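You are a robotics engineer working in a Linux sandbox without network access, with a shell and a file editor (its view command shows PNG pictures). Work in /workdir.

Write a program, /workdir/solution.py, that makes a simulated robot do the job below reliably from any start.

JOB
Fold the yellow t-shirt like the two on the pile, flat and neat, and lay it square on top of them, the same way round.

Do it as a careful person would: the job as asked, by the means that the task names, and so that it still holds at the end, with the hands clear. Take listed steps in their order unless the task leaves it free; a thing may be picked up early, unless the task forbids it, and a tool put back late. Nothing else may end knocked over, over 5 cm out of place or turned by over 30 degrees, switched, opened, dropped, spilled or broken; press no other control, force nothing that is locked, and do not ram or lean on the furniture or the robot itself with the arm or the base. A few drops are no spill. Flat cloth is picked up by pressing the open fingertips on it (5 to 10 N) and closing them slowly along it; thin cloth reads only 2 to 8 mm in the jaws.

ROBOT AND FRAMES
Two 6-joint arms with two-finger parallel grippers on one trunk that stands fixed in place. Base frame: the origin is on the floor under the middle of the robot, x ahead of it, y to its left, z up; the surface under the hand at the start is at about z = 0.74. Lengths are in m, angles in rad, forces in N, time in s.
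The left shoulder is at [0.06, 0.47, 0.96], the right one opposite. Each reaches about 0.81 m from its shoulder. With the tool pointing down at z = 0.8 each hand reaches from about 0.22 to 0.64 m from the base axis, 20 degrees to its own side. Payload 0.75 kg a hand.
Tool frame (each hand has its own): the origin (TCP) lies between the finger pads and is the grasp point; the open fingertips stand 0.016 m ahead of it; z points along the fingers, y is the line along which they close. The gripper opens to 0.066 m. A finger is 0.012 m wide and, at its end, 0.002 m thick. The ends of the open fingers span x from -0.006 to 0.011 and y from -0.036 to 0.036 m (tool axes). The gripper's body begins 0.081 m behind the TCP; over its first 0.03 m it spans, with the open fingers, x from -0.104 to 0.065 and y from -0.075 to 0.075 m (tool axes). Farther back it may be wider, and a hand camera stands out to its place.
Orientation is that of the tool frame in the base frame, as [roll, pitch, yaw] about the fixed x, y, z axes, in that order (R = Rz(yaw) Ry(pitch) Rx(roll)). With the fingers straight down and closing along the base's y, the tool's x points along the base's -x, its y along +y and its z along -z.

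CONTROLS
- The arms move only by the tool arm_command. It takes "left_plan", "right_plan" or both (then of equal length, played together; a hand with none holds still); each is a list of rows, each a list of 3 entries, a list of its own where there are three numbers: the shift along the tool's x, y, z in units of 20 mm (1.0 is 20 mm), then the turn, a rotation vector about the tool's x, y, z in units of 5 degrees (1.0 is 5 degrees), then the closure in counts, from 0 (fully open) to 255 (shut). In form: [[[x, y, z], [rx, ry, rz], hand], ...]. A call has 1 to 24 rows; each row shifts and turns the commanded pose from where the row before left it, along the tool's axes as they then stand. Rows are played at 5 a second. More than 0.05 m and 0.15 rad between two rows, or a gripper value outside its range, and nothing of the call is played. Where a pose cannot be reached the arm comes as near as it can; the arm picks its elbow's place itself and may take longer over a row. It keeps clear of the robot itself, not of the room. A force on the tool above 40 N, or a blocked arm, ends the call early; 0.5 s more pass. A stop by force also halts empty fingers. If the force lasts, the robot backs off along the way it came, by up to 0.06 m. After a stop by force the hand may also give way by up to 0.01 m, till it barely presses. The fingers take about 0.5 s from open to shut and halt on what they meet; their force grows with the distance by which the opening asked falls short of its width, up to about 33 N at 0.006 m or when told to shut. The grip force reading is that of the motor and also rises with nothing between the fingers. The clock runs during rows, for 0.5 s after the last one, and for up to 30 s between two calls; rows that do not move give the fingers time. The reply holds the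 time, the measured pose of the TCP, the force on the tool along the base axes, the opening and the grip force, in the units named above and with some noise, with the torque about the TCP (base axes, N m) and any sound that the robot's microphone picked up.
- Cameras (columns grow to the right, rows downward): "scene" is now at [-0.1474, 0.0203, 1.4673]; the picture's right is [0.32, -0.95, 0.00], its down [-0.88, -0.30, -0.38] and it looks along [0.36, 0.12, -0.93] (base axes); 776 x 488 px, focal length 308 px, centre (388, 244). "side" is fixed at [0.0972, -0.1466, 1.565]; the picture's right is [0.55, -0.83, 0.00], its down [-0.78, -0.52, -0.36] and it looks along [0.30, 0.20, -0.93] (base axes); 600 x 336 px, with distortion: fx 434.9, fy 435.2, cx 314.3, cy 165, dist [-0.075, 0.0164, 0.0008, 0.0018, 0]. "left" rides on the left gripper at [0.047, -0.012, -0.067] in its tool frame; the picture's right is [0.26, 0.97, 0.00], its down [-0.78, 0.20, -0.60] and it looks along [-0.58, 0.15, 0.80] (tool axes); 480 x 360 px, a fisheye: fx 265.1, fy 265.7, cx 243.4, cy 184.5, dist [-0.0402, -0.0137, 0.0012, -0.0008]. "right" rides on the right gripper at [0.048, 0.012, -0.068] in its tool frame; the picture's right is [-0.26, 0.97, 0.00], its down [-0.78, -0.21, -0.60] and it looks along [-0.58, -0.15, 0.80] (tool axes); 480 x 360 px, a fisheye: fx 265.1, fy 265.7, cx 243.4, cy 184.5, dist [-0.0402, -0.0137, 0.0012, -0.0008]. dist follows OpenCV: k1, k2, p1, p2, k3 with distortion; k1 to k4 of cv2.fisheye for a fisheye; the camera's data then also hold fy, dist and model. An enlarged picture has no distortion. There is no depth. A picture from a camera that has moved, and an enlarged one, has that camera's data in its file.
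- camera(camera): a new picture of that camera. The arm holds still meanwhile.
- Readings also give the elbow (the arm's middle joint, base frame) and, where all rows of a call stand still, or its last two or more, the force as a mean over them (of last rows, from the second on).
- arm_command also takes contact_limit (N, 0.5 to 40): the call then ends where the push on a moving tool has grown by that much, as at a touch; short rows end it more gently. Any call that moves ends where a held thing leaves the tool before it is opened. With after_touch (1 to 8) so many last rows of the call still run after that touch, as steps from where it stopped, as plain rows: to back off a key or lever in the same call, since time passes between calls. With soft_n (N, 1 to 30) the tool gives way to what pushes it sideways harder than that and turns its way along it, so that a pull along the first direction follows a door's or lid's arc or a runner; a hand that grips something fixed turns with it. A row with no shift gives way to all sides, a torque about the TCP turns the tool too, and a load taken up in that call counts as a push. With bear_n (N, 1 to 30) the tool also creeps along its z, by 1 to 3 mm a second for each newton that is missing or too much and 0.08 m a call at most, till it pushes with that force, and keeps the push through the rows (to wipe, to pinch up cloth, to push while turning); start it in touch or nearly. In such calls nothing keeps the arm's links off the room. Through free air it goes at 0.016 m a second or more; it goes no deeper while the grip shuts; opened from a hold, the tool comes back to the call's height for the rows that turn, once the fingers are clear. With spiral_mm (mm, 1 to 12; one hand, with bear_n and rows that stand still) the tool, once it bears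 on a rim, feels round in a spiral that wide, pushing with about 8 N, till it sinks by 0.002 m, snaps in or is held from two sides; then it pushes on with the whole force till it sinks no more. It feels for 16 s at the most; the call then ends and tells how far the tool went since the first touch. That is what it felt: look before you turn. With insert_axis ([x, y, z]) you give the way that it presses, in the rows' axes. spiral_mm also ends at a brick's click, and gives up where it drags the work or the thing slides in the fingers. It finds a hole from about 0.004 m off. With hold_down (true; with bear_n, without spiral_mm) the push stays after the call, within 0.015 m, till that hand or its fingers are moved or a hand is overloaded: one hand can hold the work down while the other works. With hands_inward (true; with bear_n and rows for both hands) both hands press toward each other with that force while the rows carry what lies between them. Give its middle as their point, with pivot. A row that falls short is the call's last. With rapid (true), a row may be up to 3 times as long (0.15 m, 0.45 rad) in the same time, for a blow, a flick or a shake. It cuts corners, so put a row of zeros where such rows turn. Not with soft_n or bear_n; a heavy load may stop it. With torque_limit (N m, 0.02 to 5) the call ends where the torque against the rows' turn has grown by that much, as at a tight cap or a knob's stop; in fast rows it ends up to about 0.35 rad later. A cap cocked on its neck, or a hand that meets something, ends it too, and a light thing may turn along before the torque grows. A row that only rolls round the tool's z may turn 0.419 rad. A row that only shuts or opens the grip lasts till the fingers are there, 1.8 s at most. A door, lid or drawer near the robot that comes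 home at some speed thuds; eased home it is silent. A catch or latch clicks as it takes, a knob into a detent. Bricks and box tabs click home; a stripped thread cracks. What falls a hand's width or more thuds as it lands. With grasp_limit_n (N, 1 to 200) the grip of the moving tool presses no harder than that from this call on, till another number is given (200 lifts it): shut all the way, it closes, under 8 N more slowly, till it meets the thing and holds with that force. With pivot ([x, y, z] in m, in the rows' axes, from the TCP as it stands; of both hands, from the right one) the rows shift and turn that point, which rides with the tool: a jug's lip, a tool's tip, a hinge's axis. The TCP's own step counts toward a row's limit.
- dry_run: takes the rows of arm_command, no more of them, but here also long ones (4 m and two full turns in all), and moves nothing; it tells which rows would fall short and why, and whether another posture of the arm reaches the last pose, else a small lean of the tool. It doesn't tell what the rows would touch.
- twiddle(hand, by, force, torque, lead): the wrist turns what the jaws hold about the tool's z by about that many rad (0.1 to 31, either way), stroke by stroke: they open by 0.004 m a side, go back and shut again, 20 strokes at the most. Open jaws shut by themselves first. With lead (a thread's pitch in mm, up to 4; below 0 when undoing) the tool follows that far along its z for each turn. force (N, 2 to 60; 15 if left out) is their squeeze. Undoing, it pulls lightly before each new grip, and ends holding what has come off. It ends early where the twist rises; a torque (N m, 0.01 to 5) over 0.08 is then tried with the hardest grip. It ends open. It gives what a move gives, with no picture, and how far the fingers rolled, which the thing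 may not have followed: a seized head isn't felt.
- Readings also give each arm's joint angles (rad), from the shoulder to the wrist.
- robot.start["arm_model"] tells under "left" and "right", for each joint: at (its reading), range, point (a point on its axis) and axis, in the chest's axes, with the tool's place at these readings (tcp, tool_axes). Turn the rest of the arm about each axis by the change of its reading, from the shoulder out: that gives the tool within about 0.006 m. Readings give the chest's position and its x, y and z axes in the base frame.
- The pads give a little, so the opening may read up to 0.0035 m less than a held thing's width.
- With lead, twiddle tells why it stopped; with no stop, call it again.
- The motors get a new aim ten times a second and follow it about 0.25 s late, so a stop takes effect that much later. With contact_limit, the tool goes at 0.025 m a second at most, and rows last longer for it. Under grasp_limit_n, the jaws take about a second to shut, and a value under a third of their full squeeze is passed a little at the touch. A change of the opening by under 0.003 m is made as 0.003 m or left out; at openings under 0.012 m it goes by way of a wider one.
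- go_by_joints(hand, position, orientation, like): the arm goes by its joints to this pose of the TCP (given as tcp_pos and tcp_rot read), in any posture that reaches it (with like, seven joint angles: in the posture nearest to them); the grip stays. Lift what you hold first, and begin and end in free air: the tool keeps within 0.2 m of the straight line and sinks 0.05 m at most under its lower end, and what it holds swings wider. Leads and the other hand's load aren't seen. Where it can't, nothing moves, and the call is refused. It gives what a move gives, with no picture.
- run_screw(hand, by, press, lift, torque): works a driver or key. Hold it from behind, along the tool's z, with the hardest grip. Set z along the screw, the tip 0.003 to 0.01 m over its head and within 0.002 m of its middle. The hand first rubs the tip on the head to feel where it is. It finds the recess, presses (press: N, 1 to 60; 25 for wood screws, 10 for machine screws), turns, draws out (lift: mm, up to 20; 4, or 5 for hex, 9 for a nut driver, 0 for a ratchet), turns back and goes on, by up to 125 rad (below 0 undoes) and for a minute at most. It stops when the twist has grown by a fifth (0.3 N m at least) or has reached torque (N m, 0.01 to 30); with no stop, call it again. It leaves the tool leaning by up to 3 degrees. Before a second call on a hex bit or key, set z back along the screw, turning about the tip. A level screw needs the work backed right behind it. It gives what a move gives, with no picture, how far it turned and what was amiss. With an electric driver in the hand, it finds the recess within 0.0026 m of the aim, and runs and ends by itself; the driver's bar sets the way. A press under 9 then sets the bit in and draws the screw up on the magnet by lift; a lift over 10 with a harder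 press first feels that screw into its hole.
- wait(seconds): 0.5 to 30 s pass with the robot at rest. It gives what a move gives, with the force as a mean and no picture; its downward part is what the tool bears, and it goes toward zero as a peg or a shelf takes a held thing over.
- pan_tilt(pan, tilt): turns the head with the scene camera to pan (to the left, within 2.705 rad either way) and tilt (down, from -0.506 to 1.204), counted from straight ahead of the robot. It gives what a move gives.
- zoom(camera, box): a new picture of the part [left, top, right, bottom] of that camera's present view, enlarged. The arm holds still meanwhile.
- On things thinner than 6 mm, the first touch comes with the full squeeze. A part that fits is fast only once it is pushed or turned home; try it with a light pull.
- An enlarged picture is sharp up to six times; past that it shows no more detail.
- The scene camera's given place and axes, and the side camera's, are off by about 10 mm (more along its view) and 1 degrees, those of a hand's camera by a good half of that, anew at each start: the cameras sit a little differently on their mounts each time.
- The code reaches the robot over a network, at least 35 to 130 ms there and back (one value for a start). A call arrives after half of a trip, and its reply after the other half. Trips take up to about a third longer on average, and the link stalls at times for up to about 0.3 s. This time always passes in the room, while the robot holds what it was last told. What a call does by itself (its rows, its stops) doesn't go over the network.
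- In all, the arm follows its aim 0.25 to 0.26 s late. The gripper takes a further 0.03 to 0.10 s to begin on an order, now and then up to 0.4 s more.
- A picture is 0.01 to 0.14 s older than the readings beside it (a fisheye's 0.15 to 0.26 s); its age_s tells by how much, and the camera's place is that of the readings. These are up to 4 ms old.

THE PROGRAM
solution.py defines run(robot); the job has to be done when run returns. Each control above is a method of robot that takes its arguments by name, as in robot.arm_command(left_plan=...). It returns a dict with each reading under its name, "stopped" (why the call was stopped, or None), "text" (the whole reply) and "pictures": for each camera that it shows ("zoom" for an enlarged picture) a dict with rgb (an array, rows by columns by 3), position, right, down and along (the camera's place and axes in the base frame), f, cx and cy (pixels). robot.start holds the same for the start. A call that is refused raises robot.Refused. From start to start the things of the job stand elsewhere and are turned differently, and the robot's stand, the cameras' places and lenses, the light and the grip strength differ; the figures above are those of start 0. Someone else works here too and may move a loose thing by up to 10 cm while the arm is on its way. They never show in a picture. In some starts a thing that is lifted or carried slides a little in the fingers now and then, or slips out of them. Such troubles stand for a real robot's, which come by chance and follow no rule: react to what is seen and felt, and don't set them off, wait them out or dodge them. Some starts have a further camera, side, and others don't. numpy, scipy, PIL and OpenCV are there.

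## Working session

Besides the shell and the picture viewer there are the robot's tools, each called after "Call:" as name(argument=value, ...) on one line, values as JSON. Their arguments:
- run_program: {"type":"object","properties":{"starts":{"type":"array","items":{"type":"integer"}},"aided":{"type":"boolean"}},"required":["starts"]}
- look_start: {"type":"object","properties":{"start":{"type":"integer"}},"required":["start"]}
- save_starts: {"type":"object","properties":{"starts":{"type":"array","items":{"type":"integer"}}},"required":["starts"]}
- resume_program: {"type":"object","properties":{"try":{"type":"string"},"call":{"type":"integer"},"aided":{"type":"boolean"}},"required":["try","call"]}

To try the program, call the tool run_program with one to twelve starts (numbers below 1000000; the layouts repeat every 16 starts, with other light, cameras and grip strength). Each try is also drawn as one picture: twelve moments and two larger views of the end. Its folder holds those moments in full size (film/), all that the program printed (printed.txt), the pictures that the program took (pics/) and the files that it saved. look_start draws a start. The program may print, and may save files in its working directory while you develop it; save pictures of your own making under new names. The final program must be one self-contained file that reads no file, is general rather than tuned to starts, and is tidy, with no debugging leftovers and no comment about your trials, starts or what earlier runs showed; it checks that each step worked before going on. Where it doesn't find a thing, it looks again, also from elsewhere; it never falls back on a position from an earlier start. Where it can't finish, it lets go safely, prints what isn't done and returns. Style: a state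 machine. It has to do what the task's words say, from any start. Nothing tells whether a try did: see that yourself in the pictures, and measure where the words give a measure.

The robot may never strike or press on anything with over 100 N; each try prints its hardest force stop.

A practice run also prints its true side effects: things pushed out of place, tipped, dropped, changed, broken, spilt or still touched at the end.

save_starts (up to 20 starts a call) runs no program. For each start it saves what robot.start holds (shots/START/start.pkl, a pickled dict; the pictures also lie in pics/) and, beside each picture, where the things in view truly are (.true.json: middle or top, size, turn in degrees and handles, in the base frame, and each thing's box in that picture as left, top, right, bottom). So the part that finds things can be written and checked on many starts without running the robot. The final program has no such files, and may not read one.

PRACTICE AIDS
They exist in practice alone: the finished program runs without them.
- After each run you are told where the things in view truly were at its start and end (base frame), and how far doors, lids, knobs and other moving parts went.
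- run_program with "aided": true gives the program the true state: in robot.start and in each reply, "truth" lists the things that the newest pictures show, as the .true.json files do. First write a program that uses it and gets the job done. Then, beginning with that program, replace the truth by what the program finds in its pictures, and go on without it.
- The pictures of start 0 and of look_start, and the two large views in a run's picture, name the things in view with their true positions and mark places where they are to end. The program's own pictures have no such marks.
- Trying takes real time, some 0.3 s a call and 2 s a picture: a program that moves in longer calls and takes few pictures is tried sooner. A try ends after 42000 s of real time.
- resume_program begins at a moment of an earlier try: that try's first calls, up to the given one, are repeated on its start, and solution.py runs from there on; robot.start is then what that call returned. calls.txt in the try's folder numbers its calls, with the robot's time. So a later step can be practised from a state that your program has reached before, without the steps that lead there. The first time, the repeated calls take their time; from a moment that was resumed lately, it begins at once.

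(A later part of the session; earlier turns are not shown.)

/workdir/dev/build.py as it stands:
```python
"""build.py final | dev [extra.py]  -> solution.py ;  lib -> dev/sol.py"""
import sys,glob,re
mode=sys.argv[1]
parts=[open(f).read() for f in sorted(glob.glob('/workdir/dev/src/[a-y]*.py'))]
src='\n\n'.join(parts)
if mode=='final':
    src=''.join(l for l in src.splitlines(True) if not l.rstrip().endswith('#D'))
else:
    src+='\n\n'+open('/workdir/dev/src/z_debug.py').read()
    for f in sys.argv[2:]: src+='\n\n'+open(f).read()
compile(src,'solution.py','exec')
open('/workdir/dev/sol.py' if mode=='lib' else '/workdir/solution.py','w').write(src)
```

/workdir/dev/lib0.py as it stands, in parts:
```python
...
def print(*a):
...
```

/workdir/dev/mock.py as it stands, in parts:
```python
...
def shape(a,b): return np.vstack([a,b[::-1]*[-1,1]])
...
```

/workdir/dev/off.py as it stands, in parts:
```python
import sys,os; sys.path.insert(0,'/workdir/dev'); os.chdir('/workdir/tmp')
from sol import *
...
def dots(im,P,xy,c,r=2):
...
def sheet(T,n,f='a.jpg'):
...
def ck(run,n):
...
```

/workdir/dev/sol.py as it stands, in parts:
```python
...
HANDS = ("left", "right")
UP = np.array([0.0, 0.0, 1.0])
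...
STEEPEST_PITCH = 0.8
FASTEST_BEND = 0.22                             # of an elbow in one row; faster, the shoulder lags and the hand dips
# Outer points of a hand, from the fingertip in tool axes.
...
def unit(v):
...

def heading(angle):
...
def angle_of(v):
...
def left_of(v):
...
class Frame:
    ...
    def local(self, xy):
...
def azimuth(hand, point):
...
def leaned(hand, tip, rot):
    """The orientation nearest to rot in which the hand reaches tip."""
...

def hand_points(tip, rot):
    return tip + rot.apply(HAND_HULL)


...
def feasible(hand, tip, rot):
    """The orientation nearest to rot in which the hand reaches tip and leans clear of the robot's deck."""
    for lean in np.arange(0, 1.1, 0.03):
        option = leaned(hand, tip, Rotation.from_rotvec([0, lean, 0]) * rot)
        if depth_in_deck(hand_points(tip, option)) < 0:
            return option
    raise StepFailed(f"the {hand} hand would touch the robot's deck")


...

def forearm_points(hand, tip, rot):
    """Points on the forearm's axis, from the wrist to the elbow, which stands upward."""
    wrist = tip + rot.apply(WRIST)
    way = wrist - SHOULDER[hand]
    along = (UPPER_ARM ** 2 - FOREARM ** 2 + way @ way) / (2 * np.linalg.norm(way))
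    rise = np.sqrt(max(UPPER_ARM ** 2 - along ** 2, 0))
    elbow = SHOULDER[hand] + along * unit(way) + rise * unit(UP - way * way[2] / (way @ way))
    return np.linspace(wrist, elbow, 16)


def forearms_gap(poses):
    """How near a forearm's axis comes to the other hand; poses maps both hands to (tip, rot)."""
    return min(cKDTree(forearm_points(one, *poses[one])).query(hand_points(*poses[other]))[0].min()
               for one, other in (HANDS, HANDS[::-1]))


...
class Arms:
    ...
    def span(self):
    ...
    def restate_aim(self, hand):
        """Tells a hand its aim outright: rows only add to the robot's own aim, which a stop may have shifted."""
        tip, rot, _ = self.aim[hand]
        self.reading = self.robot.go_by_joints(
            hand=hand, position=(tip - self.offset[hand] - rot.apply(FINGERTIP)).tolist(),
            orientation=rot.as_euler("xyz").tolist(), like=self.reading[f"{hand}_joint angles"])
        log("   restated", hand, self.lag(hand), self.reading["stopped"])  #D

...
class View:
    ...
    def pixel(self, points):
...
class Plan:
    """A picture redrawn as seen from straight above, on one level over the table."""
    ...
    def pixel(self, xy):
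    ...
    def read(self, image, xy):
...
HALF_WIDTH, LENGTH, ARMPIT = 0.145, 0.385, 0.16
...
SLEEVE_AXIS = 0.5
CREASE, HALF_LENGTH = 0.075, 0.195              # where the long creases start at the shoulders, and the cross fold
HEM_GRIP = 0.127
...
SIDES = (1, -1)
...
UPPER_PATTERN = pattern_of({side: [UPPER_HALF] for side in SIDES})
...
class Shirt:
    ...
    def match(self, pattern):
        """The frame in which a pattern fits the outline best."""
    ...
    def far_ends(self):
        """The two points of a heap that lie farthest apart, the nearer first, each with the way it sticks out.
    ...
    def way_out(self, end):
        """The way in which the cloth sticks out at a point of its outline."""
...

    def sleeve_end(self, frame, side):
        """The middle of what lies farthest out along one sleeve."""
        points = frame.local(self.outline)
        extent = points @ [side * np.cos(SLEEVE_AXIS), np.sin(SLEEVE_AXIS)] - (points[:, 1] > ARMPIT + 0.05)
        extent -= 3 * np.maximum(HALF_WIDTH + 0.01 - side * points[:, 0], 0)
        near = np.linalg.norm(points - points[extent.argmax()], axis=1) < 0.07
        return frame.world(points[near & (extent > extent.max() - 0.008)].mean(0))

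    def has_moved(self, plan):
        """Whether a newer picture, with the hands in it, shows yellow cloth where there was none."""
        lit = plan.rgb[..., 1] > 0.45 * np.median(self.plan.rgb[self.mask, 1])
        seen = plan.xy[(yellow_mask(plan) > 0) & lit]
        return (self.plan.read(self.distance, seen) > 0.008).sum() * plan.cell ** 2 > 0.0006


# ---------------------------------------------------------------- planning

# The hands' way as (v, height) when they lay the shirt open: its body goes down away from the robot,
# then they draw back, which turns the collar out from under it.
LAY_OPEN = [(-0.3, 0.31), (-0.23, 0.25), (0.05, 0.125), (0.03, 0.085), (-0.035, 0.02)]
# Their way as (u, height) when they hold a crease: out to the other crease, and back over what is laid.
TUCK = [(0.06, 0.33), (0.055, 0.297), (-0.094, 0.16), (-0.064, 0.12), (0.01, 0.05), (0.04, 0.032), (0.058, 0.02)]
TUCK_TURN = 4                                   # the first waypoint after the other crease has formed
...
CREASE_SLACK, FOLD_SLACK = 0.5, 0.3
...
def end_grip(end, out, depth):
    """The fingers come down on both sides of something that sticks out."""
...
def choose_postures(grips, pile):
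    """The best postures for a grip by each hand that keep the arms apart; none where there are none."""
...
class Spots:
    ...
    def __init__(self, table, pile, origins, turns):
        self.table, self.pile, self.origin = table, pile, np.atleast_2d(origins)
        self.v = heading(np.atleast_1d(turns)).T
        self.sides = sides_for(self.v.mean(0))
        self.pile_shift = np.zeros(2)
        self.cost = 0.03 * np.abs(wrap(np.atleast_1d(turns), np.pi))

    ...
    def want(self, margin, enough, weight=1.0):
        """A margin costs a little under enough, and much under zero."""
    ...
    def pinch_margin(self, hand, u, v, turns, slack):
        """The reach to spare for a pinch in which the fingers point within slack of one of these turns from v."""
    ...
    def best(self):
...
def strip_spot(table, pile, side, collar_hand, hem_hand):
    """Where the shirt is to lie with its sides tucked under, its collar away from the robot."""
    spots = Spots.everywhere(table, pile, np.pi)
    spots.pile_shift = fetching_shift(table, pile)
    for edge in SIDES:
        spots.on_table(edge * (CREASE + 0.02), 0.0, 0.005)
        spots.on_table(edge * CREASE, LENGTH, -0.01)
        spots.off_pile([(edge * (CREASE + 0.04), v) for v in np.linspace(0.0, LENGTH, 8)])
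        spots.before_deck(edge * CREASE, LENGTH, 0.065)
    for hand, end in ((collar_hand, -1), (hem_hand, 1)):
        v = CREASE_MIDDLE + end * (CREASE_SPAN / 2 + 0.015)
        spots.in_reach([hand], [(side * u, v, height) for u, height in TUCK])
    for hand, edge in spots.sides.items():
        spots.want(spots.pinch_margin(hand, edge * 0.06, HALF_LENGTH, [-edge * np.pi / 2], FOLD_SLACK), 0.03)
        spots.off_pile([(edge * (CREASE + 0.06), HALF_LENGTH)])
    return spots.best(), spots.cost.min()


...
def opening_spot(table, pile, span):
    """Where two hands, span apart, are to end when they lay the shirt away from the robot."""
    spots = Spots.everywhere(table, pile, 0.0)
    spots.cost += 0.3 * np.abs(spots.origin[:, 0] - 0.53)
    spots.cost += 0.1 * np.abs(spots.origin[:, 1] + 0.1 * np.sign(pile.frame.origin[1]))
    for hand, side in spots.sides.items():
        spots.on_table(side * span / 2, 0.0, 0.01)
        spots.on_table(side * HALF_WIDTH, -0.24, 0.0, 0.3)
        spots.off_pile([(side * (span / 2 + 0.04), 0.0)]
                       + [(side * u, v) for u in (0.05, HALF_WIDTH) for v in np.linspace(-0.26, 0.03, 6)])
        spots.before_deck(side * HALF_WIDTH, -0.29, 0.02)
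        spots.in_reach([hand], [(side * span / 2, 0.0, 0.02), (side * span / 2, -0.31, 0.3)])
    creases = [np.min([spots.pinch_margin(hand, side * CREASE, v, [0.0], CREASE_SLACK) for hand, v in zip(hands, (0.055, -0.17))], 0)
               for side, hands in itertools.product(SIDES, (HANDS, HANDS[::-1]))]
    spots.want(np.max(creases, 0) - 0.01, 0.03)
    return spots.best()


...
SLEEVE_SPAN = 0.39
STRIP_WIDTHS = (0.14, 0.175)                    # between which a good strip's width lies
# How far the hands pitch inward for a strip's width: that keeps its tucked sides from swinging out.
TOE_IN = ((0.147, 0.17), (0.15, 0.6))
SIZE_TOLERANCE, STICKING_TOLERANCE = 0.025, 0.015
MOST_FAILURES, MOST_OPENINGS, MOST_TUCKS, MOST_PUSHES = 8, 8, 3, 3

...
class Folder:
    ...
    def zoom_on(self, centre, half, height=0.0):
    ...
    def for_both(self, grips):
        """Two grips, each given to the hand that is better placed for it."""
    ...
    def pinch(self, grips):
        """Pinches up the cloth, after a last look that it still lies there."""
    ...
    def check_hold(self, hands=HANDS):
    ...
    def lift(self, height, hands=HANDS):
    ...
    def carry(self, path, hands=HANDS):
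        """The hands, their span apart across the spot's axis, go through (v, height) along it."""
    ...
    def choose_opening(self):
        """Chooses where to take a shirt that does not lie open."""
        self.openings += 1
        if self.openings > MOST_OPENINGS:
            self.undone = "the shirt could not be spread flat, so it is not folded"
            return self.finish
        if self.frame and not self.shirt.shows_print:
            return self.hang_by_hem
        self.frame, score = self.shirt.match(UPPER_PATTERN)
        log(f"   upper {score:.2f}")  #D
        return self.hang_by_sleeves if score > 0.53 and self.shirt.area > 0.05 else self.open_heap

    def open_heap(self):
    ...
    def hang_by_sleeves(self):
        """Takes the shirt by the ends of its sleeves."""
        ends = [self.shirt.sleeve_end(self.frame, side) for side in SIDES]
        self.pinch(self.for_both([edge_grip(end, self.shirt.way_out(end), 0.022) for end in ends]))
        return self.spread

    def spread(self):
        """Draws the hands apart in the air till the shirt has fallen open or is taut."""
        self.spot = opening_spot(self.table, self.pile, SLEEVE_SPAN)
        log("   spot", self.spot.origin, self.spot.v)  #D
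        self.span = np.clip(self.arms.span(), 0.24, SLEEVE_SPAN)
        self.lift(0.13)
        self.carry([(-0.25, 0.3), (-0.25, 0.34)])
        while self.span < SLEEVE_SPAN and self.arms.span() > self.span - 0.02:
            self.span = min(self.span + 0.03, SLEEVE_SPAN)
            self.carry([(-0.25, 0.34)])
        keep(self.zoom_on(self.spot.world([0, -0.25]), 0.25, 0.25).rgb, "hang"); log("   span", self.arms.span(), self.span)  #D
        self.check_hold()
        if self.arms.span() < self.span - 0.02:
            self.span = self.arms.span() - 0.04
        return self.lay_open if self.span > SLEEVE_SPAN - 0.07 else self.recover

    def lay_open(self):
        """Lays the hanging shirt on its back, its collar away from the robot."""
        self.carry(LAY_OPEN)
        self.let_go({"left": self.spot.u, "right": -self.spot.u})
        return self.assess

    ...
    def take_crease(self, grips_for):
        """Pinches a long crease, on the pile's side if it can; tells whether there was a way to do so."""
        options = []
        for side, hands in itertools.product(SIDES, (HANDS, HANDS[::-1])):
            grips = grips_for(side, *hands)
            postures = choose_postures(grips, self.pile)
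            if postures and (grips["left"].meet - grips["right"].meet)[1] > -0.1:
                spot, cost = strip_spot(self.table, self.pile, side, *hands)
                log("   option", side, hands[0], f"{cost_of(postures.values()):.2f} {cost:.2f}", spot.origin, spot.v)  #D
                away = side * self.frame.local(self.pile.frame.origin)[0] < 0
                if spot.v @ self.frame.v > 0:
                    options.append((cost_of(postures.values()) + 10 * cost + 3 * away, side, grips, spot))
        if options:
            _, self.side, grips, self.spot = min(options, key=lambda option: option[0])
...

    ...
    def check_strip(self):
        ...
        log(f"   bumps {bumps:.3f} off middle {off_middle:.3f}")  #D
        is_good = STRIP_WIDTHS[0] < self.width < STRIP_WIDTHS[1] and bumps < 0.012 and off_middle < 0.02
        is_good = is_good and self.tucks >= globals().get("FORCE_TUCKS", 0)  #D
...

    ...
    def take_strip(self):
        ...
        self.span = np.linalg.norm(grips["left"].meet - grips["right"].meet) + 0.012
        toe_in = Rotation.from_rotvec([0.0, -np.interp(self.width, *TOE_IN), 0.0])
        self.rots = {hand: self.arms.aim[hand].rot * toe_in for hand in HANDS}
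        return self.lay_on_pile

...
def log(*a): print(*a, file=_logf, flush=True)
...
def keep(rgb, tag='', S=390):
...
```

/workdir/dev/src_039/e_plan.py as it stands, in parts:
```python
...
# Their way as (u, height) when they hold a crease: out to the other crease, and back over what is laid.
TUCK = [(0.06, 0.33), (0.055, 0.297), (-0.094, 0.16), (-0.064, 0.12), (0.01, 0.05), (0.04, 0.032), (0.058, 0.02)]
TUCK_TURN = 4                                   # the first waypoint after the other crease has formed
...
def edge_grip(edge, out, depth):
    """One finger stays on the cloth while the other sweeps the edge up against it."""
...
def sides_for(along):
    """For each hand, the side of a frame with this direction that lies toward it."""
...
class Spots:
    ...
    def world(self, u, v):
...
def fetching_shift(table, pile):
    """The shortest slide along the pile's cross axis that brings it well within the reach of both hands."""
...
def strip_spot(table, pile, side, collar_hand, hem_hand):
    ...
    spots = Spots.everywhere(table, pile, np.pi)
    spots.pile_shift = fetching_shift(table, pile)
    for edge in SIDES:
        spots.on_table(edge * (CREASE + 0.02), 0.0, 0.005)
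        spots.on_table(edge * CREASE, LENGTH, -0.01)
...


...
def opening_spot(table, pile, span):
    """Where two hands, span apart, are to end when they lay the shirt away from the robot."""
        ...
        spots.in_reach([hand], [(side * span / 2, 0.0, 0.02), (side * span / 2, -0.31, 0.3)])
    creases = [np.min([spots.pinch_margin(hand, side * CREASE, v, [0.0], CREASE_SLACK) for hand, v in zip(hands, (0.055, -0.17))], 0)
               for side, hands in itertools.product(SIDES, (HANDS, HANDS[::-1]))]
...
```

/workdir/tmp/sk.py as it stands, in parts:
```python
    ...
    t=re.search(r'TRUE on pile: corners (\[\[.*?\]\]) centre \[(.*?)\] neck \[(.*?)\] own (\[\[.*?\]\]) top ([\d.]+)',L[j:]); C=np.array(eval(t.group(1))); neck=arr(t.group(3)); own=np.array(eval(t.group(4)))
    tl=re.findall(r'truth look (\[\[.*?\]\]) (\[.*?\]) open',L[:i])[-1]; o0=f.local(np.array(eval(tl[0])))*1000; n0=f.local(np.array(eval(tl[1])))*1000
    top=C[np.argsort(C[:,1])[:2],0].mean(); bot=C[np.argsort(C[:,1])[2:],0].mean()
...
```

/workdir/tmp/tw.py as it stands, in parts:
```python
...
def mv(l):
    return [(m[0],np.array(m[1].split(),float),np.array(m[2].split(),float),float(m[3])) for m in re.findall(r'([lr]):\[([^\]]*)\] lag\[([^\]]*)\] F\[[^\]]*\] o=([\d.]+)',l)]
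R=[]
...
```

```bash
cd /workdir; ls runs/039_start114/film | tr '\n' ' '; python3 - <<'E'
import cv2
im=cv2.imread('/workdir/runs/039_start114/film.png'); print(im.shape); h=im.shape[0]
cv2.imwrite('/workdir/tmp/a.jpg',im[int(h*.55):])
E
grep -h "TRUE on" runs/039*/log.txt | sed 's/.*top \([0-9.]*\).*/\1/' | tr '\n' ' '; python3 -c "
import json,glob
print(json.load(open(glob.glob('/workdir/shots/100/pics/*scene*.true.json')[0])))" | cut -c1-1500
```

```text
00_0s.png 01_4s.png 02_18s.png 03_24s.png 04_36s.png 05_44s.png 06_55s.png 07_60s.png 08_72s.png 09_78s.png 10_90s.png 11_95s.png (1000, 1280, 3)
0.833 0.82 0.815 0.815 0.823 0.821 0.821 0.819 {'time_s': 0.0, 'things': [{'name': 'yellow t-shirt', 'centre': [0.391, -0.001, 0.763], 'corners': [[0.282, -0.061, 0.754], [0.43, -0.108, 0.764], [0.494, -0.026, 0.743], [0.369, 0.118, 0.745]], 'top_z': 0.8, 'own_corners': [[0.3, -0.007, 0.742], [0.36, -0.076, 0.755], [0.432, -0.097, 0.752], [0.372, 0.105, 0.741]], 'lies_open': 0.24, 'neck': [0.491, -0.052, 0.755], 'box': [258, 167, 356, 252]}, {'name': 'folded blue t-shirt', 'centre': [0.399, -0.245, 0.77], 'size': [0.18, 0.199, 0.02], 'yaw': -92.0, 'tilt': 0, 'foot_top_z': [0.76, 0.781], 'box': [375, 143, 467, 219]}, {'name': 'folded red t-shirt', 'centre': [0.404, -0.24, 0.75], 'size': [0.18, 0.199, 0.02], 'yaw': -95.0, 'tilt': 0, 'foot_top_z': [0.737, 0.762], 'box': [373, 166, 460, 222]}]}
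```

View /workdir/tmp/a.jpg

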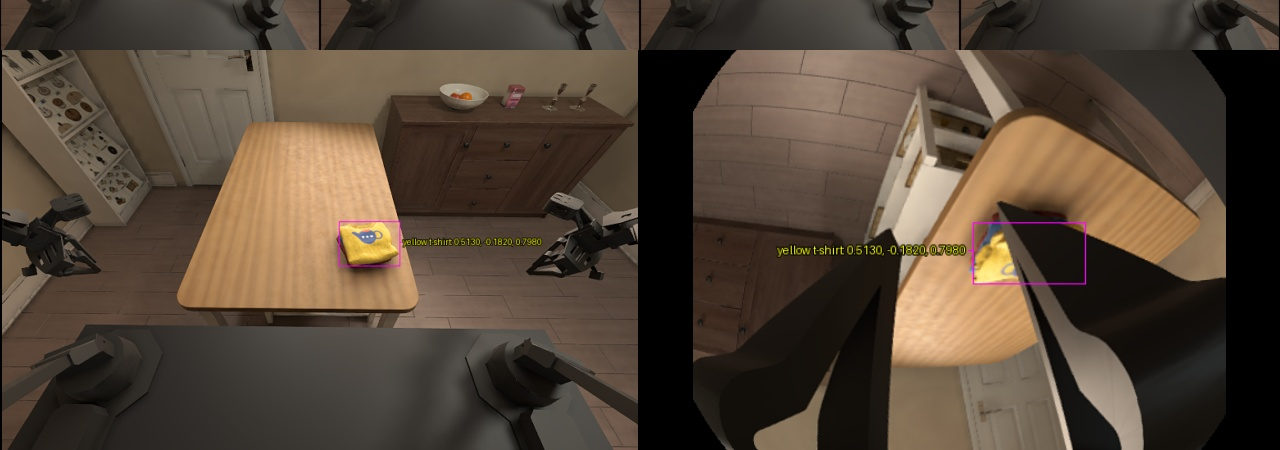

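```bash
cd /workdir; cat > tmp/limb.py <<'E'
import sys; sys.path.insert(0,'/workdir/dev')
from off import *
def limbs(S):
    core=S.distance<-0.048
    if not core.any(): return []
    beyond=S.plan.cell*ndimage.distance_transform_edt(~core)-0.048
    out=S.plan.read(beyond,S.outline)
    ends=[]
    for i in np.argsort(-out):
        if out[i]<0.03: break
        if all(np.linalg.norm(S.outline[i]-e)>0.12 for e,_ in ends):
            near=(np.linalg.norm(S.outline-S.outline[i],axis=1)<0.07)&(out>out[i]-0.012)
            ends.append((S.outline[near].mean(0),out[i]))
    return ends
T=[]
for d in sorted(glob.glob('/workdir/runs/0[23]*')):
    run=d.split('/')[-1]
    if not os.path.exists(d+'/log.txt') or int(run[:3])<20: continue
    L=open(d+'/log.txt').read()
    for st,n in re.findall(r'STATE (open_heap|hang_by_sleeves|hang_by_hem) call=(\d+)',L):
        if int(n)<18: continue
        try: m=ck(run,int(n)); S=m.shirt; S.distance
        except Exception as e: continue
        if S.area<.035: continue
        im=S.plan.rgb[:,:,::-1].copy()
        for k,(e,o) in enumerate(limbs(S)): dots(im,S.plan,e,(0,0,255) if k<2 else (255,0,0),7); cv2.putText(im,f'{o*1000:.0f}',tuple(int(x) for x in S.plan.pixel(e)+[-10,24]),0,.7,(0,0,0),2)
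        im=cv2.resize(im,(220,220),interpolation=cv2.INTER_AREA); cv2.putText(im,f'{run[1:3]}_{run[9:]} {st[-6:]} {S.area:.3f}',(2,11),0,.4,(255,0,0),1); T.append(im)
print(len(T)); sheet(T[-32:],8)
E
python3 tmp/limb.py; for r in 025 026 032 038 039; do for d in runs/${r}_*; do grep -m3 -o "STATE \(hang_by_crease\|choose_opening\|recover\)" $d/log.txt | sed -n 2p; done | sort | uniq -c | tr '\n' ' '; echo; done
```

```text
33
      2 STATE hang_by_crease 
      1 STATE hang_by_crease       1 STATE recover 
     11 STATE hang_by_crease       1 STATE recover 
     12 STATE hang_by_crease 
     10 STATE hang_by_crease       2 STATE recover 
```

View /workdir/tmp/a.jpg

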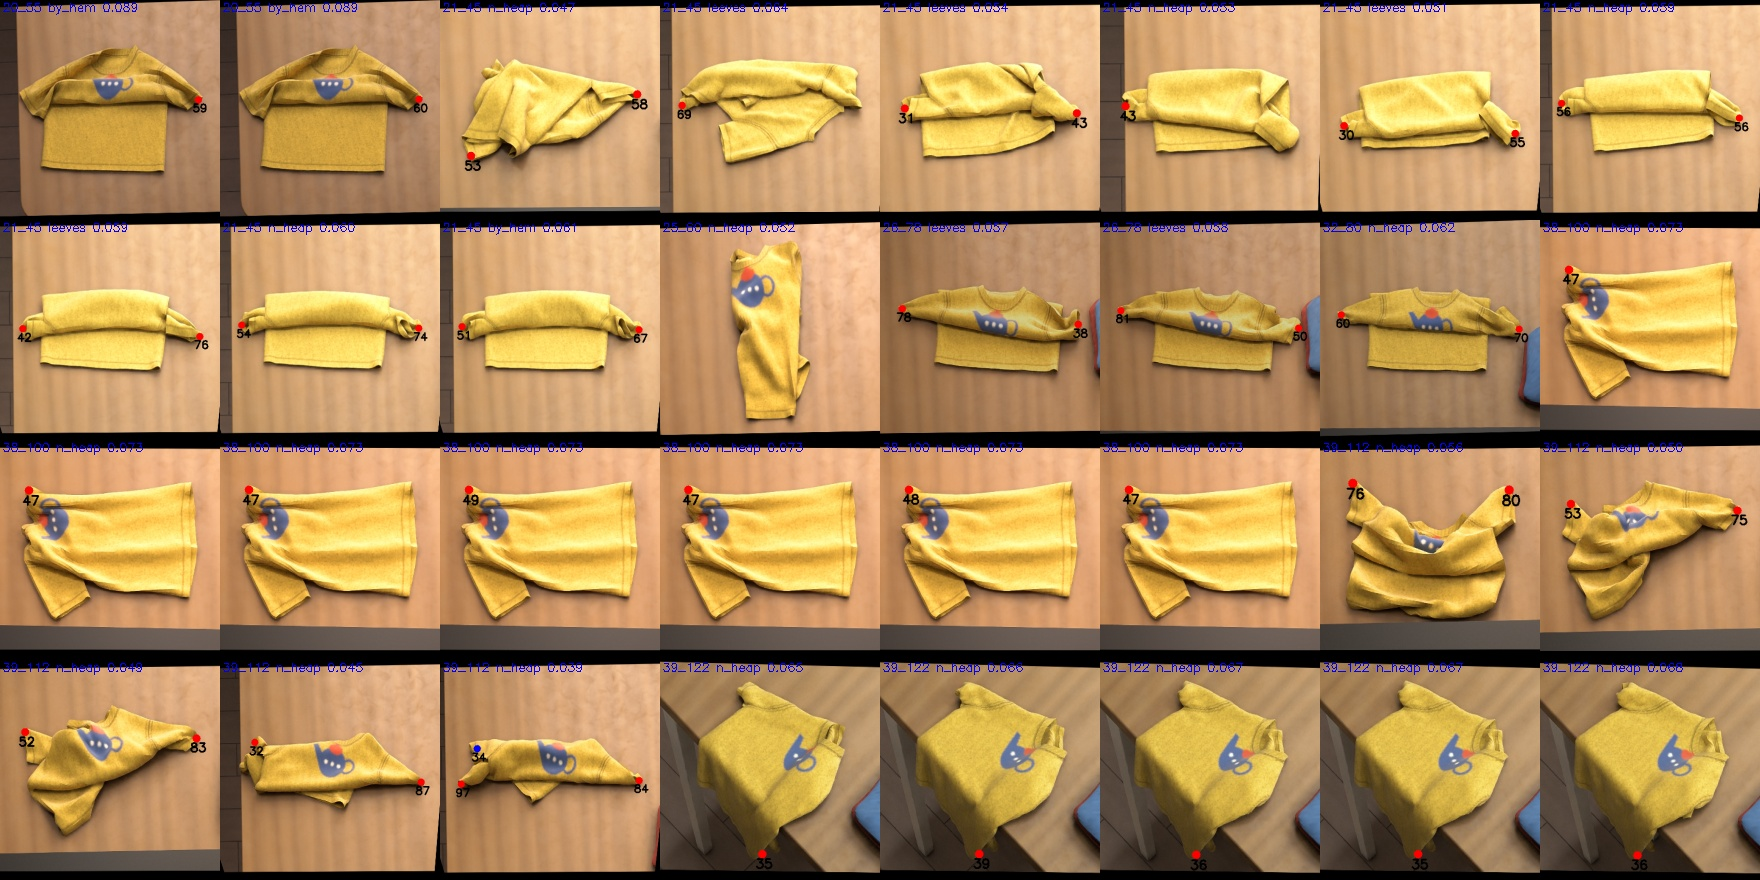

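```bash
cd /workdir; cat > tmp/op.py <<'E'
import sys; sys.path.insert(0,'/workdir/dev')
from off import *
T=[]
for run in sys.argv[1:]:
    L=open(f'/workdir/runs/{run}/log.txt').read(); n=int(re.search(r'STATE open_heap call=(\d+)',L).group(1)); m=ck(run,n); S=m.shirt
    seg=L[L.index('STATE open_heap'):L.index('STATE spread')].splitlines()
    g=m.for_both([end_grip(e,o,d) for (e,o),d in zip(S.far_ends(),(.01,.015))]); ch=choose_postures(g,m.pile)
    tr=np.array(eval(re.search(r'truth look (\[\[.*?\]\])',L).group(1)))
    print(run,'meet-true',(1000*(g['left'].meet-tr[3,:2])).round(),'fingers',ch['left'].rot.apply(UP).round(2),re.findall(r'l:\[[^\]]*\] lag\[[^\]]*\]',seg[-2]),re.findall(r'o=([\d.]+)',seg[-1]),re.search(r'span (0.\d\d\d)',L).group(1))
    P=Plan(S.plan.view,g['left'].meet,.06,.0005,.004); im=P.rgb[:,:,::-1].copy()
    for h in ('left',):
        p=ch[h]; y=p.rot.apply([0,1,0])[:2]; dots(im,P,[p.place+y*g[h].width/2,p.place-y*g[h].width/2],(0,0,255),5); dots(im,P,g[h].meet,(255,0,0),3)
    dots(im,P,tr[3,:2],(0,160,0),4); cv2.putText(im,run.replace('start',''),(2,12),0,.45,(255,0,0),1); T.append(im)
sheet(T,6)
E
python3 tmp/op.py 039_start112 032_start80 038_start96 039_start121 039_start115 039_start116 039_start111 039_start117 039_start119 039_start120 038_start110 039_start113
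```

```text
039_start112 meet-true [ 3. -5.] fingers [ 0.12 -0.27 -0.96] ['l:[0.321 0.027 0.742] lag[2 1 4]'] ['3.7', '2.0'] 0.330
032_start80 meet-true [ 2. -3.] fingers [ 0.21 -0.43 -0.88] ['l:[0.321 0.028 0.741] lag[2 1 3]'] ['3.2', '1.4'] 0.381
038_start96 meet-true [ 0. -5.] fingers [ 0.12 -0.27 -0.96] ['l:[0.319 0.029 0.741] lag[3 3 3]'] ['4.4', '2.3'] 0.387
039_start121 meet-true [-6. -5.] fingers [ 0.13 -0.27 -0.96] ['l:[0.321 0.017 0.742] lag[3 1 4]'] ['3.6', '2.2'] 0.387
039_start115 meet-true [-8. -3.] fingers [ 0.06 -0.29 -0.96] ['l:[0.299 0.108 0.741] lag[-3  1  3]'] ['3.4', '1.8'] 0.385
039_start116 meet-true [-8.  2.] fingers [ 0.06 -0.29 -0.96] ['l:[0.357 0.105 0.742] lag[-3 -1  4]'] ['2.9', '2.1'] 0.387
039_start111 meet-true [-15.  -2.] fingers [ 0.03 -0.29 -0.96] ['l:[0.385 0.202 0.743] lag[5 1 5]'] ['3.4', '2.6'] 0.385
039_start117 meet-true [-5. -9.] fingers [ 0.18 -0.24 -0.96] ['l:[0.366 0.076 0.742] lag[ 0 -1  4]'] ['2.5', '2.5'] 0.387
039_start119 meet-true [-6. -7.] fingers [ 0.11 -0.27 -0.96] ['l:[ 0.336 -0.092  0.742] lag[0 1 4]'] ['2.7', '1.6'] 0.386
039_start120 meet-true [-8. -6.] fingers [ 0.09 -0.28 -0.96] ['l:[0.288 0.202 0.742] lag[2 0 4]'] ['2.7', '1.4'] 0.386
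038_start110 meet-true [-10.  -0.] fingers [ 0.05 -0.29 -0.96] ['l:[0.4   0.059 0.743] lag[ 3 -1  5]'] ['3.5', '2.4'] 0.388
039_start113 meet-true [6. 8.] fingers [ 0.01 -0.3  -0.96] ['l:[0.42  0.074 0.75 ] lag[ 4 -2 12]'] ['3.2', '3.0'] 0.385
```

View /workdir/tmp/a.jpg

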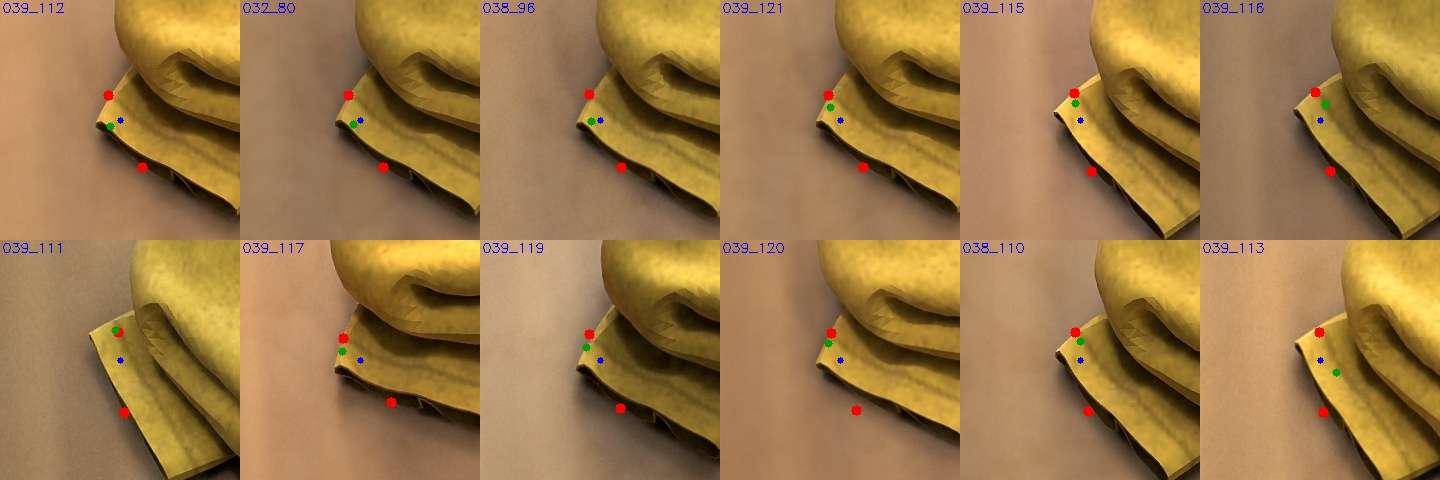

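```bash
cd /workdir; python3 - <<'E'
import cv2,numpy as np
a=[cv2.imread(f'/workdir/runs/{r}/v01_hang.jpg')[:330] for r in ('039_start112','032_start80')]
cv2.imwrite('tmp/a.jpg',np.hstack(a))
E
awk '/STATE spread/{f=1} /STATE recover/{exit} f' runs/039_start112/log.txt | cut -c1-170
```

```text
STATE spread call=16 t=20.2 real=215
   spot [0.53 0.11] [1. 0.]
  . t=21.9 real=269 n=3 l:[0.325 0.031 0.857] lag[  0   2 -13] F[ 0 -1 -6] o=3.7 r:[ 0.446 -0.141  0.855] lag[ -3   0 -15] F[ 2  2 -5] o=2.0
  . t=24.0 real=330 n=7 l:[0.278 0.23  1.077] lag[-2  0 -3] F[ 0 -1 -5] o=3.7 r:[ 0.281 -0.011  1.073] lag[ 1 -1 -7] F[ 0 -1 -5] o=2.0
  . t=24.8 real=363 n=1 l:[0.281 0.242 1.08 ] lag[ 1 -3  0] F[ 6 -6  3] o=3.7 r:[ 0.28  -0.023  1.074] lag[ 0  2 -6] F[ 7 14  6] o=2.0
  . t=25.7 real=404 n=1 l:[0.279 0.254 1.08 ] lag[-1 -6  0] F[ 6 -8  2] o=3.7 r:[ 0.277 -0.036  1.074] lag[-3  4 -6] F[ 6 15  5] o=2.0
  . t=26.5 real=434 n=1 l:[0.277 0.266 1.082] lag[-3 -9  2] F[  6 -11   3] o=3.7 r:[ 0.272 -0.046  1.075] lag[-8  9 -5] F[ 7 18  4] o=2.0
  . t=27.5 real=470 n=1 l:[0.273 0.274 1.083] lag[ -7 -16   3] F[  6 -16   2] o=3.7 r:[ 0.267 -0.056  1.075] lag[-13  14  -5] F[ 6 22  4] o=2.0
   span 0.33029983359845505 0.3600000000000001
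```

View /workdir/tmp/a.jpg

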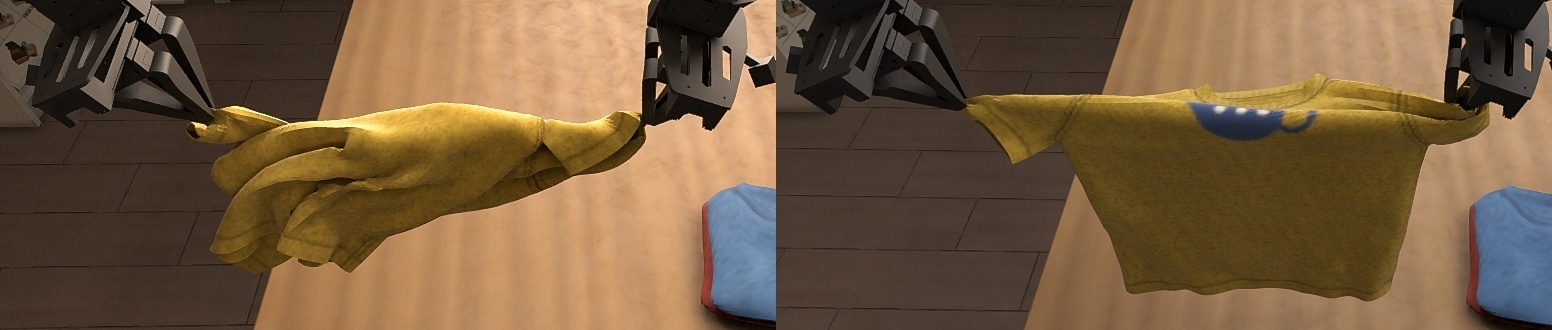

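```bash
cd /workdir; cat > dev/ed.py <<'E'
def sub(f,a,b,n=1):
    s=open(f).read(); assert s.count(a)>=1,(f,a); assert n==0 or s.count(a)==n,(f,a,s.count(a)); open(f,'w').write(s.replace(a,b))
def between(f,a,b,new):
    s=open(f).read(); i=s.index(a); j=s.index(b,i); open(f,'w').write(s[:i]+new+s[j:])
A,B,C,D,P,M=['/workdir/dev/src/'+n+'.py' for n in('a_base','b_camera','c_scene','d_shirt','e_plan','f_machine')]
E
python3 - <<'E'
import sys; sys.path.insert(0,'/workdir/dev')
from ed import *
s=open(A).read(); i=s.index("def forearm_points"); j=s.index("def forearms_gap"); fp=s[i:j]; open(A,'w').write(s[:i]+s[j:])
sub(A,"def hand_points(tip, rot):",fp+'''def untwisted(hand, tip, rot):
    """rot, turned toward straight down as far as the two rolling joints of the wrist need to keep off their ends."""
    fingers = rot.apply(UP)
    turn = unit(np.cross(fingers, -UP) + 1e-9) * np.arccos(np.clip(-fingers[2], -1, 1))
    for share in np.linspace(0, 1, 31):
        option = Rotation.from_rotvec(share * turn) * rot
        wrist, *_, elbow = forearm_points(hand, tip, option)
        along, beside = unit(wrist - elbow), np.r_[left_of(heading(azimuth(hand, wrist))), 0.0]
        bend = np.array([np.cross(beside, along), beside, along]) @ option.as_matrix()
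        if abs(angle_of(bend[:, 2])) < FARTHEST_ROLLS[0] and abs(angle_of(-bend[2])) < FARTHEST_ROLLS[1]:
            return option
    return rot


def hand_points(tip, rot):''')
sub(A,"option = leaned(hand, tip, Rotation.from_rotvec([0, lean, 0]) * rot)","option = leaned(hand, tip, untwisted(hand, tip, Rotation.from_rotvec([0, lean, 0]) * rot))")
sub(A,"FASTEST_BEND =","FARTHEST_ROLLS = (2.0, 2.85)                    # of the forearm and of the hand\nFASTEST_BEND =")
sub(A,'like=self.reading[f"{hand}_joint angles"])','like=self.robot.start[f"{hand}_joint angles"])')
between(D,"    def sleeve_end(self","    def has_moved",'''    def sleeve_end(self, frame, side):
        """The middle of what lies farthest out along one sleeve."""
        points = frame.local(self.outline)
        extent = points @ [side * np.cos(SLEEVE_AXIS), np.sin(SLEEVE_AXIS)] - (points[:, 1] > ARMPIT + 0.05)
        return self.tip_by(extent - 3 * np.maximum(HALF_WIDTH + 0.01 - side * points[:, 0], 0))

    def tip_by(self, extent):
        """The middle of the piece of the outline whose points have the greatest extent."""
        near = np.linalg.norm(self.outline - self.outline[extent.argmax()], axis=1) < 0.07
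        return self.outline[near & (extent > extent.max() - 0.008)].mean(0)

    def sleeve_ends(self):
        """The ends of both sleeves, by the pattern of the shirt's top or as two narrow parts that stick out; or none."""
        frame, score = self.match(UPPER_PATTERN)
        log(f"   upper {score:.2f}")  #D
        if score > 0.53 and self.area > 0.05:
            return [self.sleeve_end(frame, side) for side in SIDES]
        extent = self.plan.read(self.plan.cell * ndimage.distance_transform_edt(self.distance > -0.048), self.outline)
        other = extent * (np.linalg.norm(self.outline - self.tip_by(extent), axis=1) > 0.2)
        return [self.tip_by(extent), self.tip_by(other)] if other.max() > 0.09 and self.area > 0.04 else []

''')
sub(D,"CREASE, HALF_LENGTH = 0.075, 0.195 ","CREASE, HALF_LENGTH = 0.078, 0.195 ")
sub(M,'''        self.frame, score = self.shirt.match(UPPER_PATTERN)
        log(f"   upper {score:.2f}")  #D
        return self.hang_by_sleeves if score > 0.53 and self.shirt.area > 0.05 else self.open_heap
''','''        return self.hang_by_sleeves if self.shirt.sleeve_ends() else self.open_heap
''')
sub(M,'''        ends = [self.shirt.sleeve_end(self.frame, side) for side in SIDES]
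        self.pinch(self.for_both([edge_grip(end, self.shirt.way_out(end), 0.022) for end in ends]))''','''        self.pinch(self.for_both([edge_grip(end, self.shirt.way_out(end), 0.022) for end in self.shirt.sleeve_ends()]))''')
between(M,"    def spread(self)","    def lay_open",'''    def spread(self):
        """Draws the hands apart in the air; where the shirt is taut too soon, slack lets it fall open."""
        self.spot = opening_spot(self.table, self.pile, SLEEVE_SPAN)
        log("   spot", self.spot.origin, self.spot.v)  #D
        self.span = np.clip(self.arms.span(), 0.24, SLEEVE_SPAN)
        self.lift(0.13)
        for _ in range(3):
            self.carry([(-0.25, 0.3), (-0.25, 0.34)])
            while self.span < SLEEVE_SPAN and self.arms.span() > self.span - 0.02:
                self.span = min(self.span + 0.03, SLEEVE_SPAN)
                self.carry([(-0.25, 0.34)])
            keep(self.zoom_on(self.spot.world([0, -0.25]), 0.25, 0.25).rgb, "hang"); log("   span", self.arms.span(), self.span)  #D
            self.check_hold()
            if self.arms.span() > SLEEVE_SPAN - 0.025:
                return self.lay_open
            self.span = 0.24
            self.carry([(-0.25, 0.4), (-0.2, 0.33), (-0.25, 0.4)])
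        return self.recover

''')
sub(M,"10 * cost + 3 * away","10 * cost + away")
sub(M,'''        toe_in = Rotation.from_rotvec([0.0, -np.interp(self.width, *TOE_IN), 0.0])
        self.rots = {hand: self.arms.aim[hand].rot * toe_in for hand in HANDS}''','''        toe_in = -np.r_[frame.v, 0.0] * np.interp(self.width, *TOE_IN)
        self.rots = {hand: Rotation.from_rotvec(side * toe_in) * self.arms.aim[hand].rot
                     for hand, side in sides_for(frame.v).items()}''')
sub(M,"STRIP_WIDTHS = (0.14, 0.175) ","STRIP_WIDTHS = (0.14, 0.187) ")
sub(M,"bumps < 0.012 and off_middle < 0.02","bumps < 0.015 and off_middle < 0.022")
sub(M,"8, 8, 3, 3","8, 8, 2, 3")
sub(P,"TUCK = [(0.06, 0.33), (0.055, 0.297), (-0.094, 0.16), (-0.064, 0.12), (0.01, 0.05), (0.04, 0.032), (0.058, 0.02)]",
      "TUCK = [(0.06, 0.33), (0.055, 0.3), (-0.094, 0.165), (-0.064, 0.125), (0.015, 0.05), (0.045, 0.032), (0.063, 0.02)]")
sub(P,"    spots.pile_shift = fetching_shift(table, pile)\n","    spots.pile_shift = fetching_shift(table, pile)\n    spots.cost *= 3\n")
sub(P,"zip(hands, (0.055, -0.17))","zip(hands, (0.075, -0.17))")
E
grep -n "spots.cost \*= 3" -B4 dev/src/e_plan.py | head; python3 dev/build.py lib dev/x_par.py; python3 dev/mock.py 0 1 2 3 4 5 6 7 8 9 11 12 13 14 15 | grep -v "^The shirt\|shift" | sed 's/lay_op assess hang_b stretc tuck_s check_//; s/np.float64//g'
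```

```text
158-def strip_spot(table, pile, side, collar_hand, hem_hand):
159-    """Where the shirt is to lie with its sides tucked under, its collar away from the robot."""
160-    spots = Spots.everywhere(table, pile, np.pi)
161-    spots.pile_shift = fetching_shift(table, pile)
162:    spots.cost *= 3
0 t=87 reach 0.0000 gap 0.007  take_s lay_on check_ finish {} [0.65 0.  ] [-1.  0.]
1 t=114 reach 0.0001 gap 0.007  fetch_ check_ take_s lay_on check_ finish return finish {('pile', 'return_pile', 'right'): (0.012)} [0.65 0.06] [-1.  0.]
2 t=94 reach 0.0000 gap 0.003  take_s lay_on check_ finish {} [0.67 0.13] [-1.  0.]
3 t=89 reach 0.0000 gap 0.007  take_s lay_on check_ finish {} [0.65 0.11] [-1.  0.]
4 t=89 reach 0.0000 gap 0.007  take_s lay_on check_ finish {('pile', 'open_heap', 'right'): (0.004)} [0.65 0.11] [-1.  0.]
5 t=112 reach 0.0000 gap 0.007  fetch_ check_ take_s lay_on check_ finish return finish {('pile', 'return_pile', 'right'): (0.012)} [0.65 0.11] [-1.  0.]
6 t=90 reach 0.0000 gap 0.007  take_s lay_on check_ finish {} [0.65 0.11] [-1.  0.]
7 t=119 reach 0.0000 gap 0.008  fetch_ check_ take_s lay_on check_ finish return finish {('pile', 'return_pile', 'right'): (0.01)} [0.65 0.08] [-1.  0.]
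8 t=91 reach 0.0000 gap 0.007  take_s lay_on check_ finish {} [0.65 0.11] [-1.  0.]
9 t=90 reach 0.0000 gap 0.007  take_s lay_on check_ finish {('pile', 'open_heap', 'right'): (0.004)} [0.65 0.11] [-1.  0.]
11 t=107 reach 0.0003 gap 0.005  fetch_ check_ take_s lay_on check_ finish return finish {('pile', 'return_pile', 'right'): (0.012)} [ 0.63 -0.08] [-0.87  0.5 ]
12 t=111 reach 0.0000 gap 0.007  fetch_ check_ take_s lay_on check_ finish return finish {('pile', 'return_pile', 'right'): (0.012)} [0.65 0.11] [-1.  0.]
13 t=88 reach 0.0001 gap 0.007  take_s lay_on check_ finish {} [0.65 0.11] [-1.  0.]
14 t=90 reach 0.0000 gap 0.007  take_s lay_on check_ finish {('pile', 'open_heap', 'right'): (0.013)} [0.65 0.11] [-1.  0.]
15 t=89 reach 0.0000 gap 0.004  take_s lay_on check_ finish {('pile', 'open_heap', 'right'): (0.004)} [0.65 0.13] [-1.  0.]
```

```bash
cd /workdir; tail -n 1800 tmp/log.txt | grep "^===\|option\|  spot" | tail -75 | tr '\n' ' ' | sed 's/===/\n/g; s/  */ /g; s/option/|/g' | tail -15 | cut -c1-260
```

```text
 0 spot [0.53 0.03] [1. 0.] | 1 right 0.96 0.03 [0.65 0. ] [-1. 0.] | -1 left 1.10 0.00 [0.65 0.05] [-1. 0.] 
 1 spot [0.53 0.08] [0.985 0.174] | 1 left 2.03 0.00 [0.65 0.11] [-1. 0.] | 1 right 2.05 0.12 [ 0.64 -0.01] [-0.966 0.259] | -1 left 0.93 0.00 [0.65 0.06] [-1. 0.] 
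 2 spot [0.53 0.18] [1. 0.] | 1 left 1.06 0.00 [0.67 0.13] [-1. 0.] 
 3 spot [0.53 0.13] [ 0.996 -0.087] | 1 left 0.78 0.00 [0.65 0.11] [-1. 0.] 
 4 spot [0.53 0.13] [ 0.996 -0.087] | 1 left 0.79 0.00 [0.65 0.11] [-1. 0.] 
 5 spot [0.53 0.13] [ 0.996 -0.087] | 1 left 0.79 0.00 [0.65 0.11] [-1. 0.] 
 6 spot [0.53 0.15] [1. 0.] | 1 left 0.74 0.00 [0.65 0.11] [-1. 0.] 
 7 spot [ 0.53 -0.03] [1. 0.] | 1 right 1.10 0.21 [ 0.64 -0.03] [-0.906 0.423] | -1 left 0.96 0.00 [0.65 0.08] [-1. 0.] 
 8 spot [0.53 0.18] [1. 0.] | 1 left 1.06 0.00 [0.65 0.11] [-1. 0.] 
 9 spot [0.53 0.14] [1. 0.] | 1 left 0.76 0.00 [0.65 0.11] [-1. 0.] 
 11 spot [0.53 0.03] [1. 0.] | 1 right 0.96 0.05 [ 0.63 -0.08] [-0.866 0.5 ] | -1 left 1.09 0.00 [0.65 0.05] [-1. 0.] 
 12 spot [0.53 0.13] [ 0.996 -0.087] | 1 left 0.79 0.00 [0.65 0.11] [-1. 0.] 
 13 spot [0.53 0.13] [ 0.996 -0.087] | 1 left 0.77 0.00 [0.65 0.11] [-1. 0.] 
 14 spot [0.53 0.13] [ 0.996 -0.087] | 1 left 0.79 0.00 [0.65 0.11] [-1. 0.] 
 15 spot [0.53 0.18] [0.996 0.087] | 1 left 0.72 0.00 [0.65 0.13] [-1. 0.] 
```

```bash
cd /workdir; python3 - <<'E'
import sys; sys.path.insert(0,'/workdir/dev')
from ed import *
between(P,"    creases = [np.min(","    return spots.best()",'''    creases = [np.minimum(spots.pinch_margin(collar_hand, side * CREASE, 0.07, [0.0], CREASE_SLACK),
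                          spots.pinch_margin(hem_hand, side * CREASE, -0.17, [0.0], CREASE_SLACK))
               for side, (hem_hand, collar_hand) in zip(SIDES, (HANDS, HANDS[::-1]))]
    spots.want(np.max(creases, 0) - 0.01, 0.03)
''')
sub(M,"10 * cost + away","10 * cost")
sub(M,"                away = side * self.frame.local(self.pile.frame.origin)[0] < 0\n","")
sub(M,"Pinches a long crease, on the pile's side if it can; tells","Pinches the long crease that suits the hands better; tells")
sub(P,"    spots.cost *= 3\n","")
sub(P,"self.cost = 0.03 * np.abs","self.cost = 0.06 * np.abs")
E
python3 dev/build.py lib dev/x_par.py; rm tmp/log.txt;  python3 dev/mock.py 0 1 2 3 4 5 6 7 8 9 11 12 13 14 15 | grep -c "^The shirt";  grep "^===\|option\|  spot" tmp/log.txt | tr '\n' ' ' | sed 's/===/\n/g; s/  */ /g; s/option/|/g' | tail -15 | cut -c1-260
```

```text
15
 0 spot [0.51 0.11] [1. 0.] | 1 left 0.83 0.00 [0.65 0.11] [-1. 0.] | 1 right 2.24 0.03 [ 0.64 -0.09] [-0.906 0.423] 
 1 spot [0.51 0.1 ] [1. 0.] | 1 left 0.97 0.00 [0.65 0.11] [-1. 0.] | 1 right 1.91 0.10 [ 0.56 -0.02] [-0.643 0.766] 
 2 spot [0.53 0.18] [1. 0.] | 1 left 1.06 0.00 [0.67 0.13] [-1. 0.] 
 3 spot [0.53 0.13] [1. 0.] | 1 left 0.81 0.00 [0.65 0.11] [-1. 0.] 
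 4 spot [0.53 0.13] [1. 0.] | 1 left 0.81 0.00 [0.65 0.11] [-1. 0.] 
 5 spot [0.53 0.13] [1. 0.] | 1 left 0.81 0.00 [0.65 0.11] [-1. 0.] 
 6 spot [0.53 0.15] [1. 0.] | 1 left 0.74 0.00 [0.65 0.11] [-1. 0.] 
 7 spot [ 0.53 -0.13] [0.996 0.087] | -1 right 0.77 0.53 [ 0.64 -0.03] [-0.906 0.423] 
 8 spot [0.53 0.18] [1. 0.] | 1 left 1.06 0.00 [0.65 0.11] [-1. 0.] 
 9 spot [0.53 0.13] [1. 0.] | 1 left 0.81 0.00 [0.65 0.11] [-1. 0.] 
 11 spot [0.52 0.12] [1. 0.] | 1 left 0.82 0.00 [0.65 0.11] [-1. 0.] 
 12 spot [0.53 0.13] [1. 0.] | 1 left 0.81 0.00 [0.65 0.11] [-1. 0.] 
 13 spot [0.53 0.13] [1. 0.] | 1 left 0.81 0.00 [0.65 0.11] [-1. 0.] 
 14 spot [0.52 0.13] [1. 0.] | 1 left 0.77 0.00 [0.65 0.11] [-1. 0.] 
 15 spot [0.54 0.15] [0.996 0.087] | 1 left 0.79 0.00 [0.65 0.13] [-1. 0.] 
```

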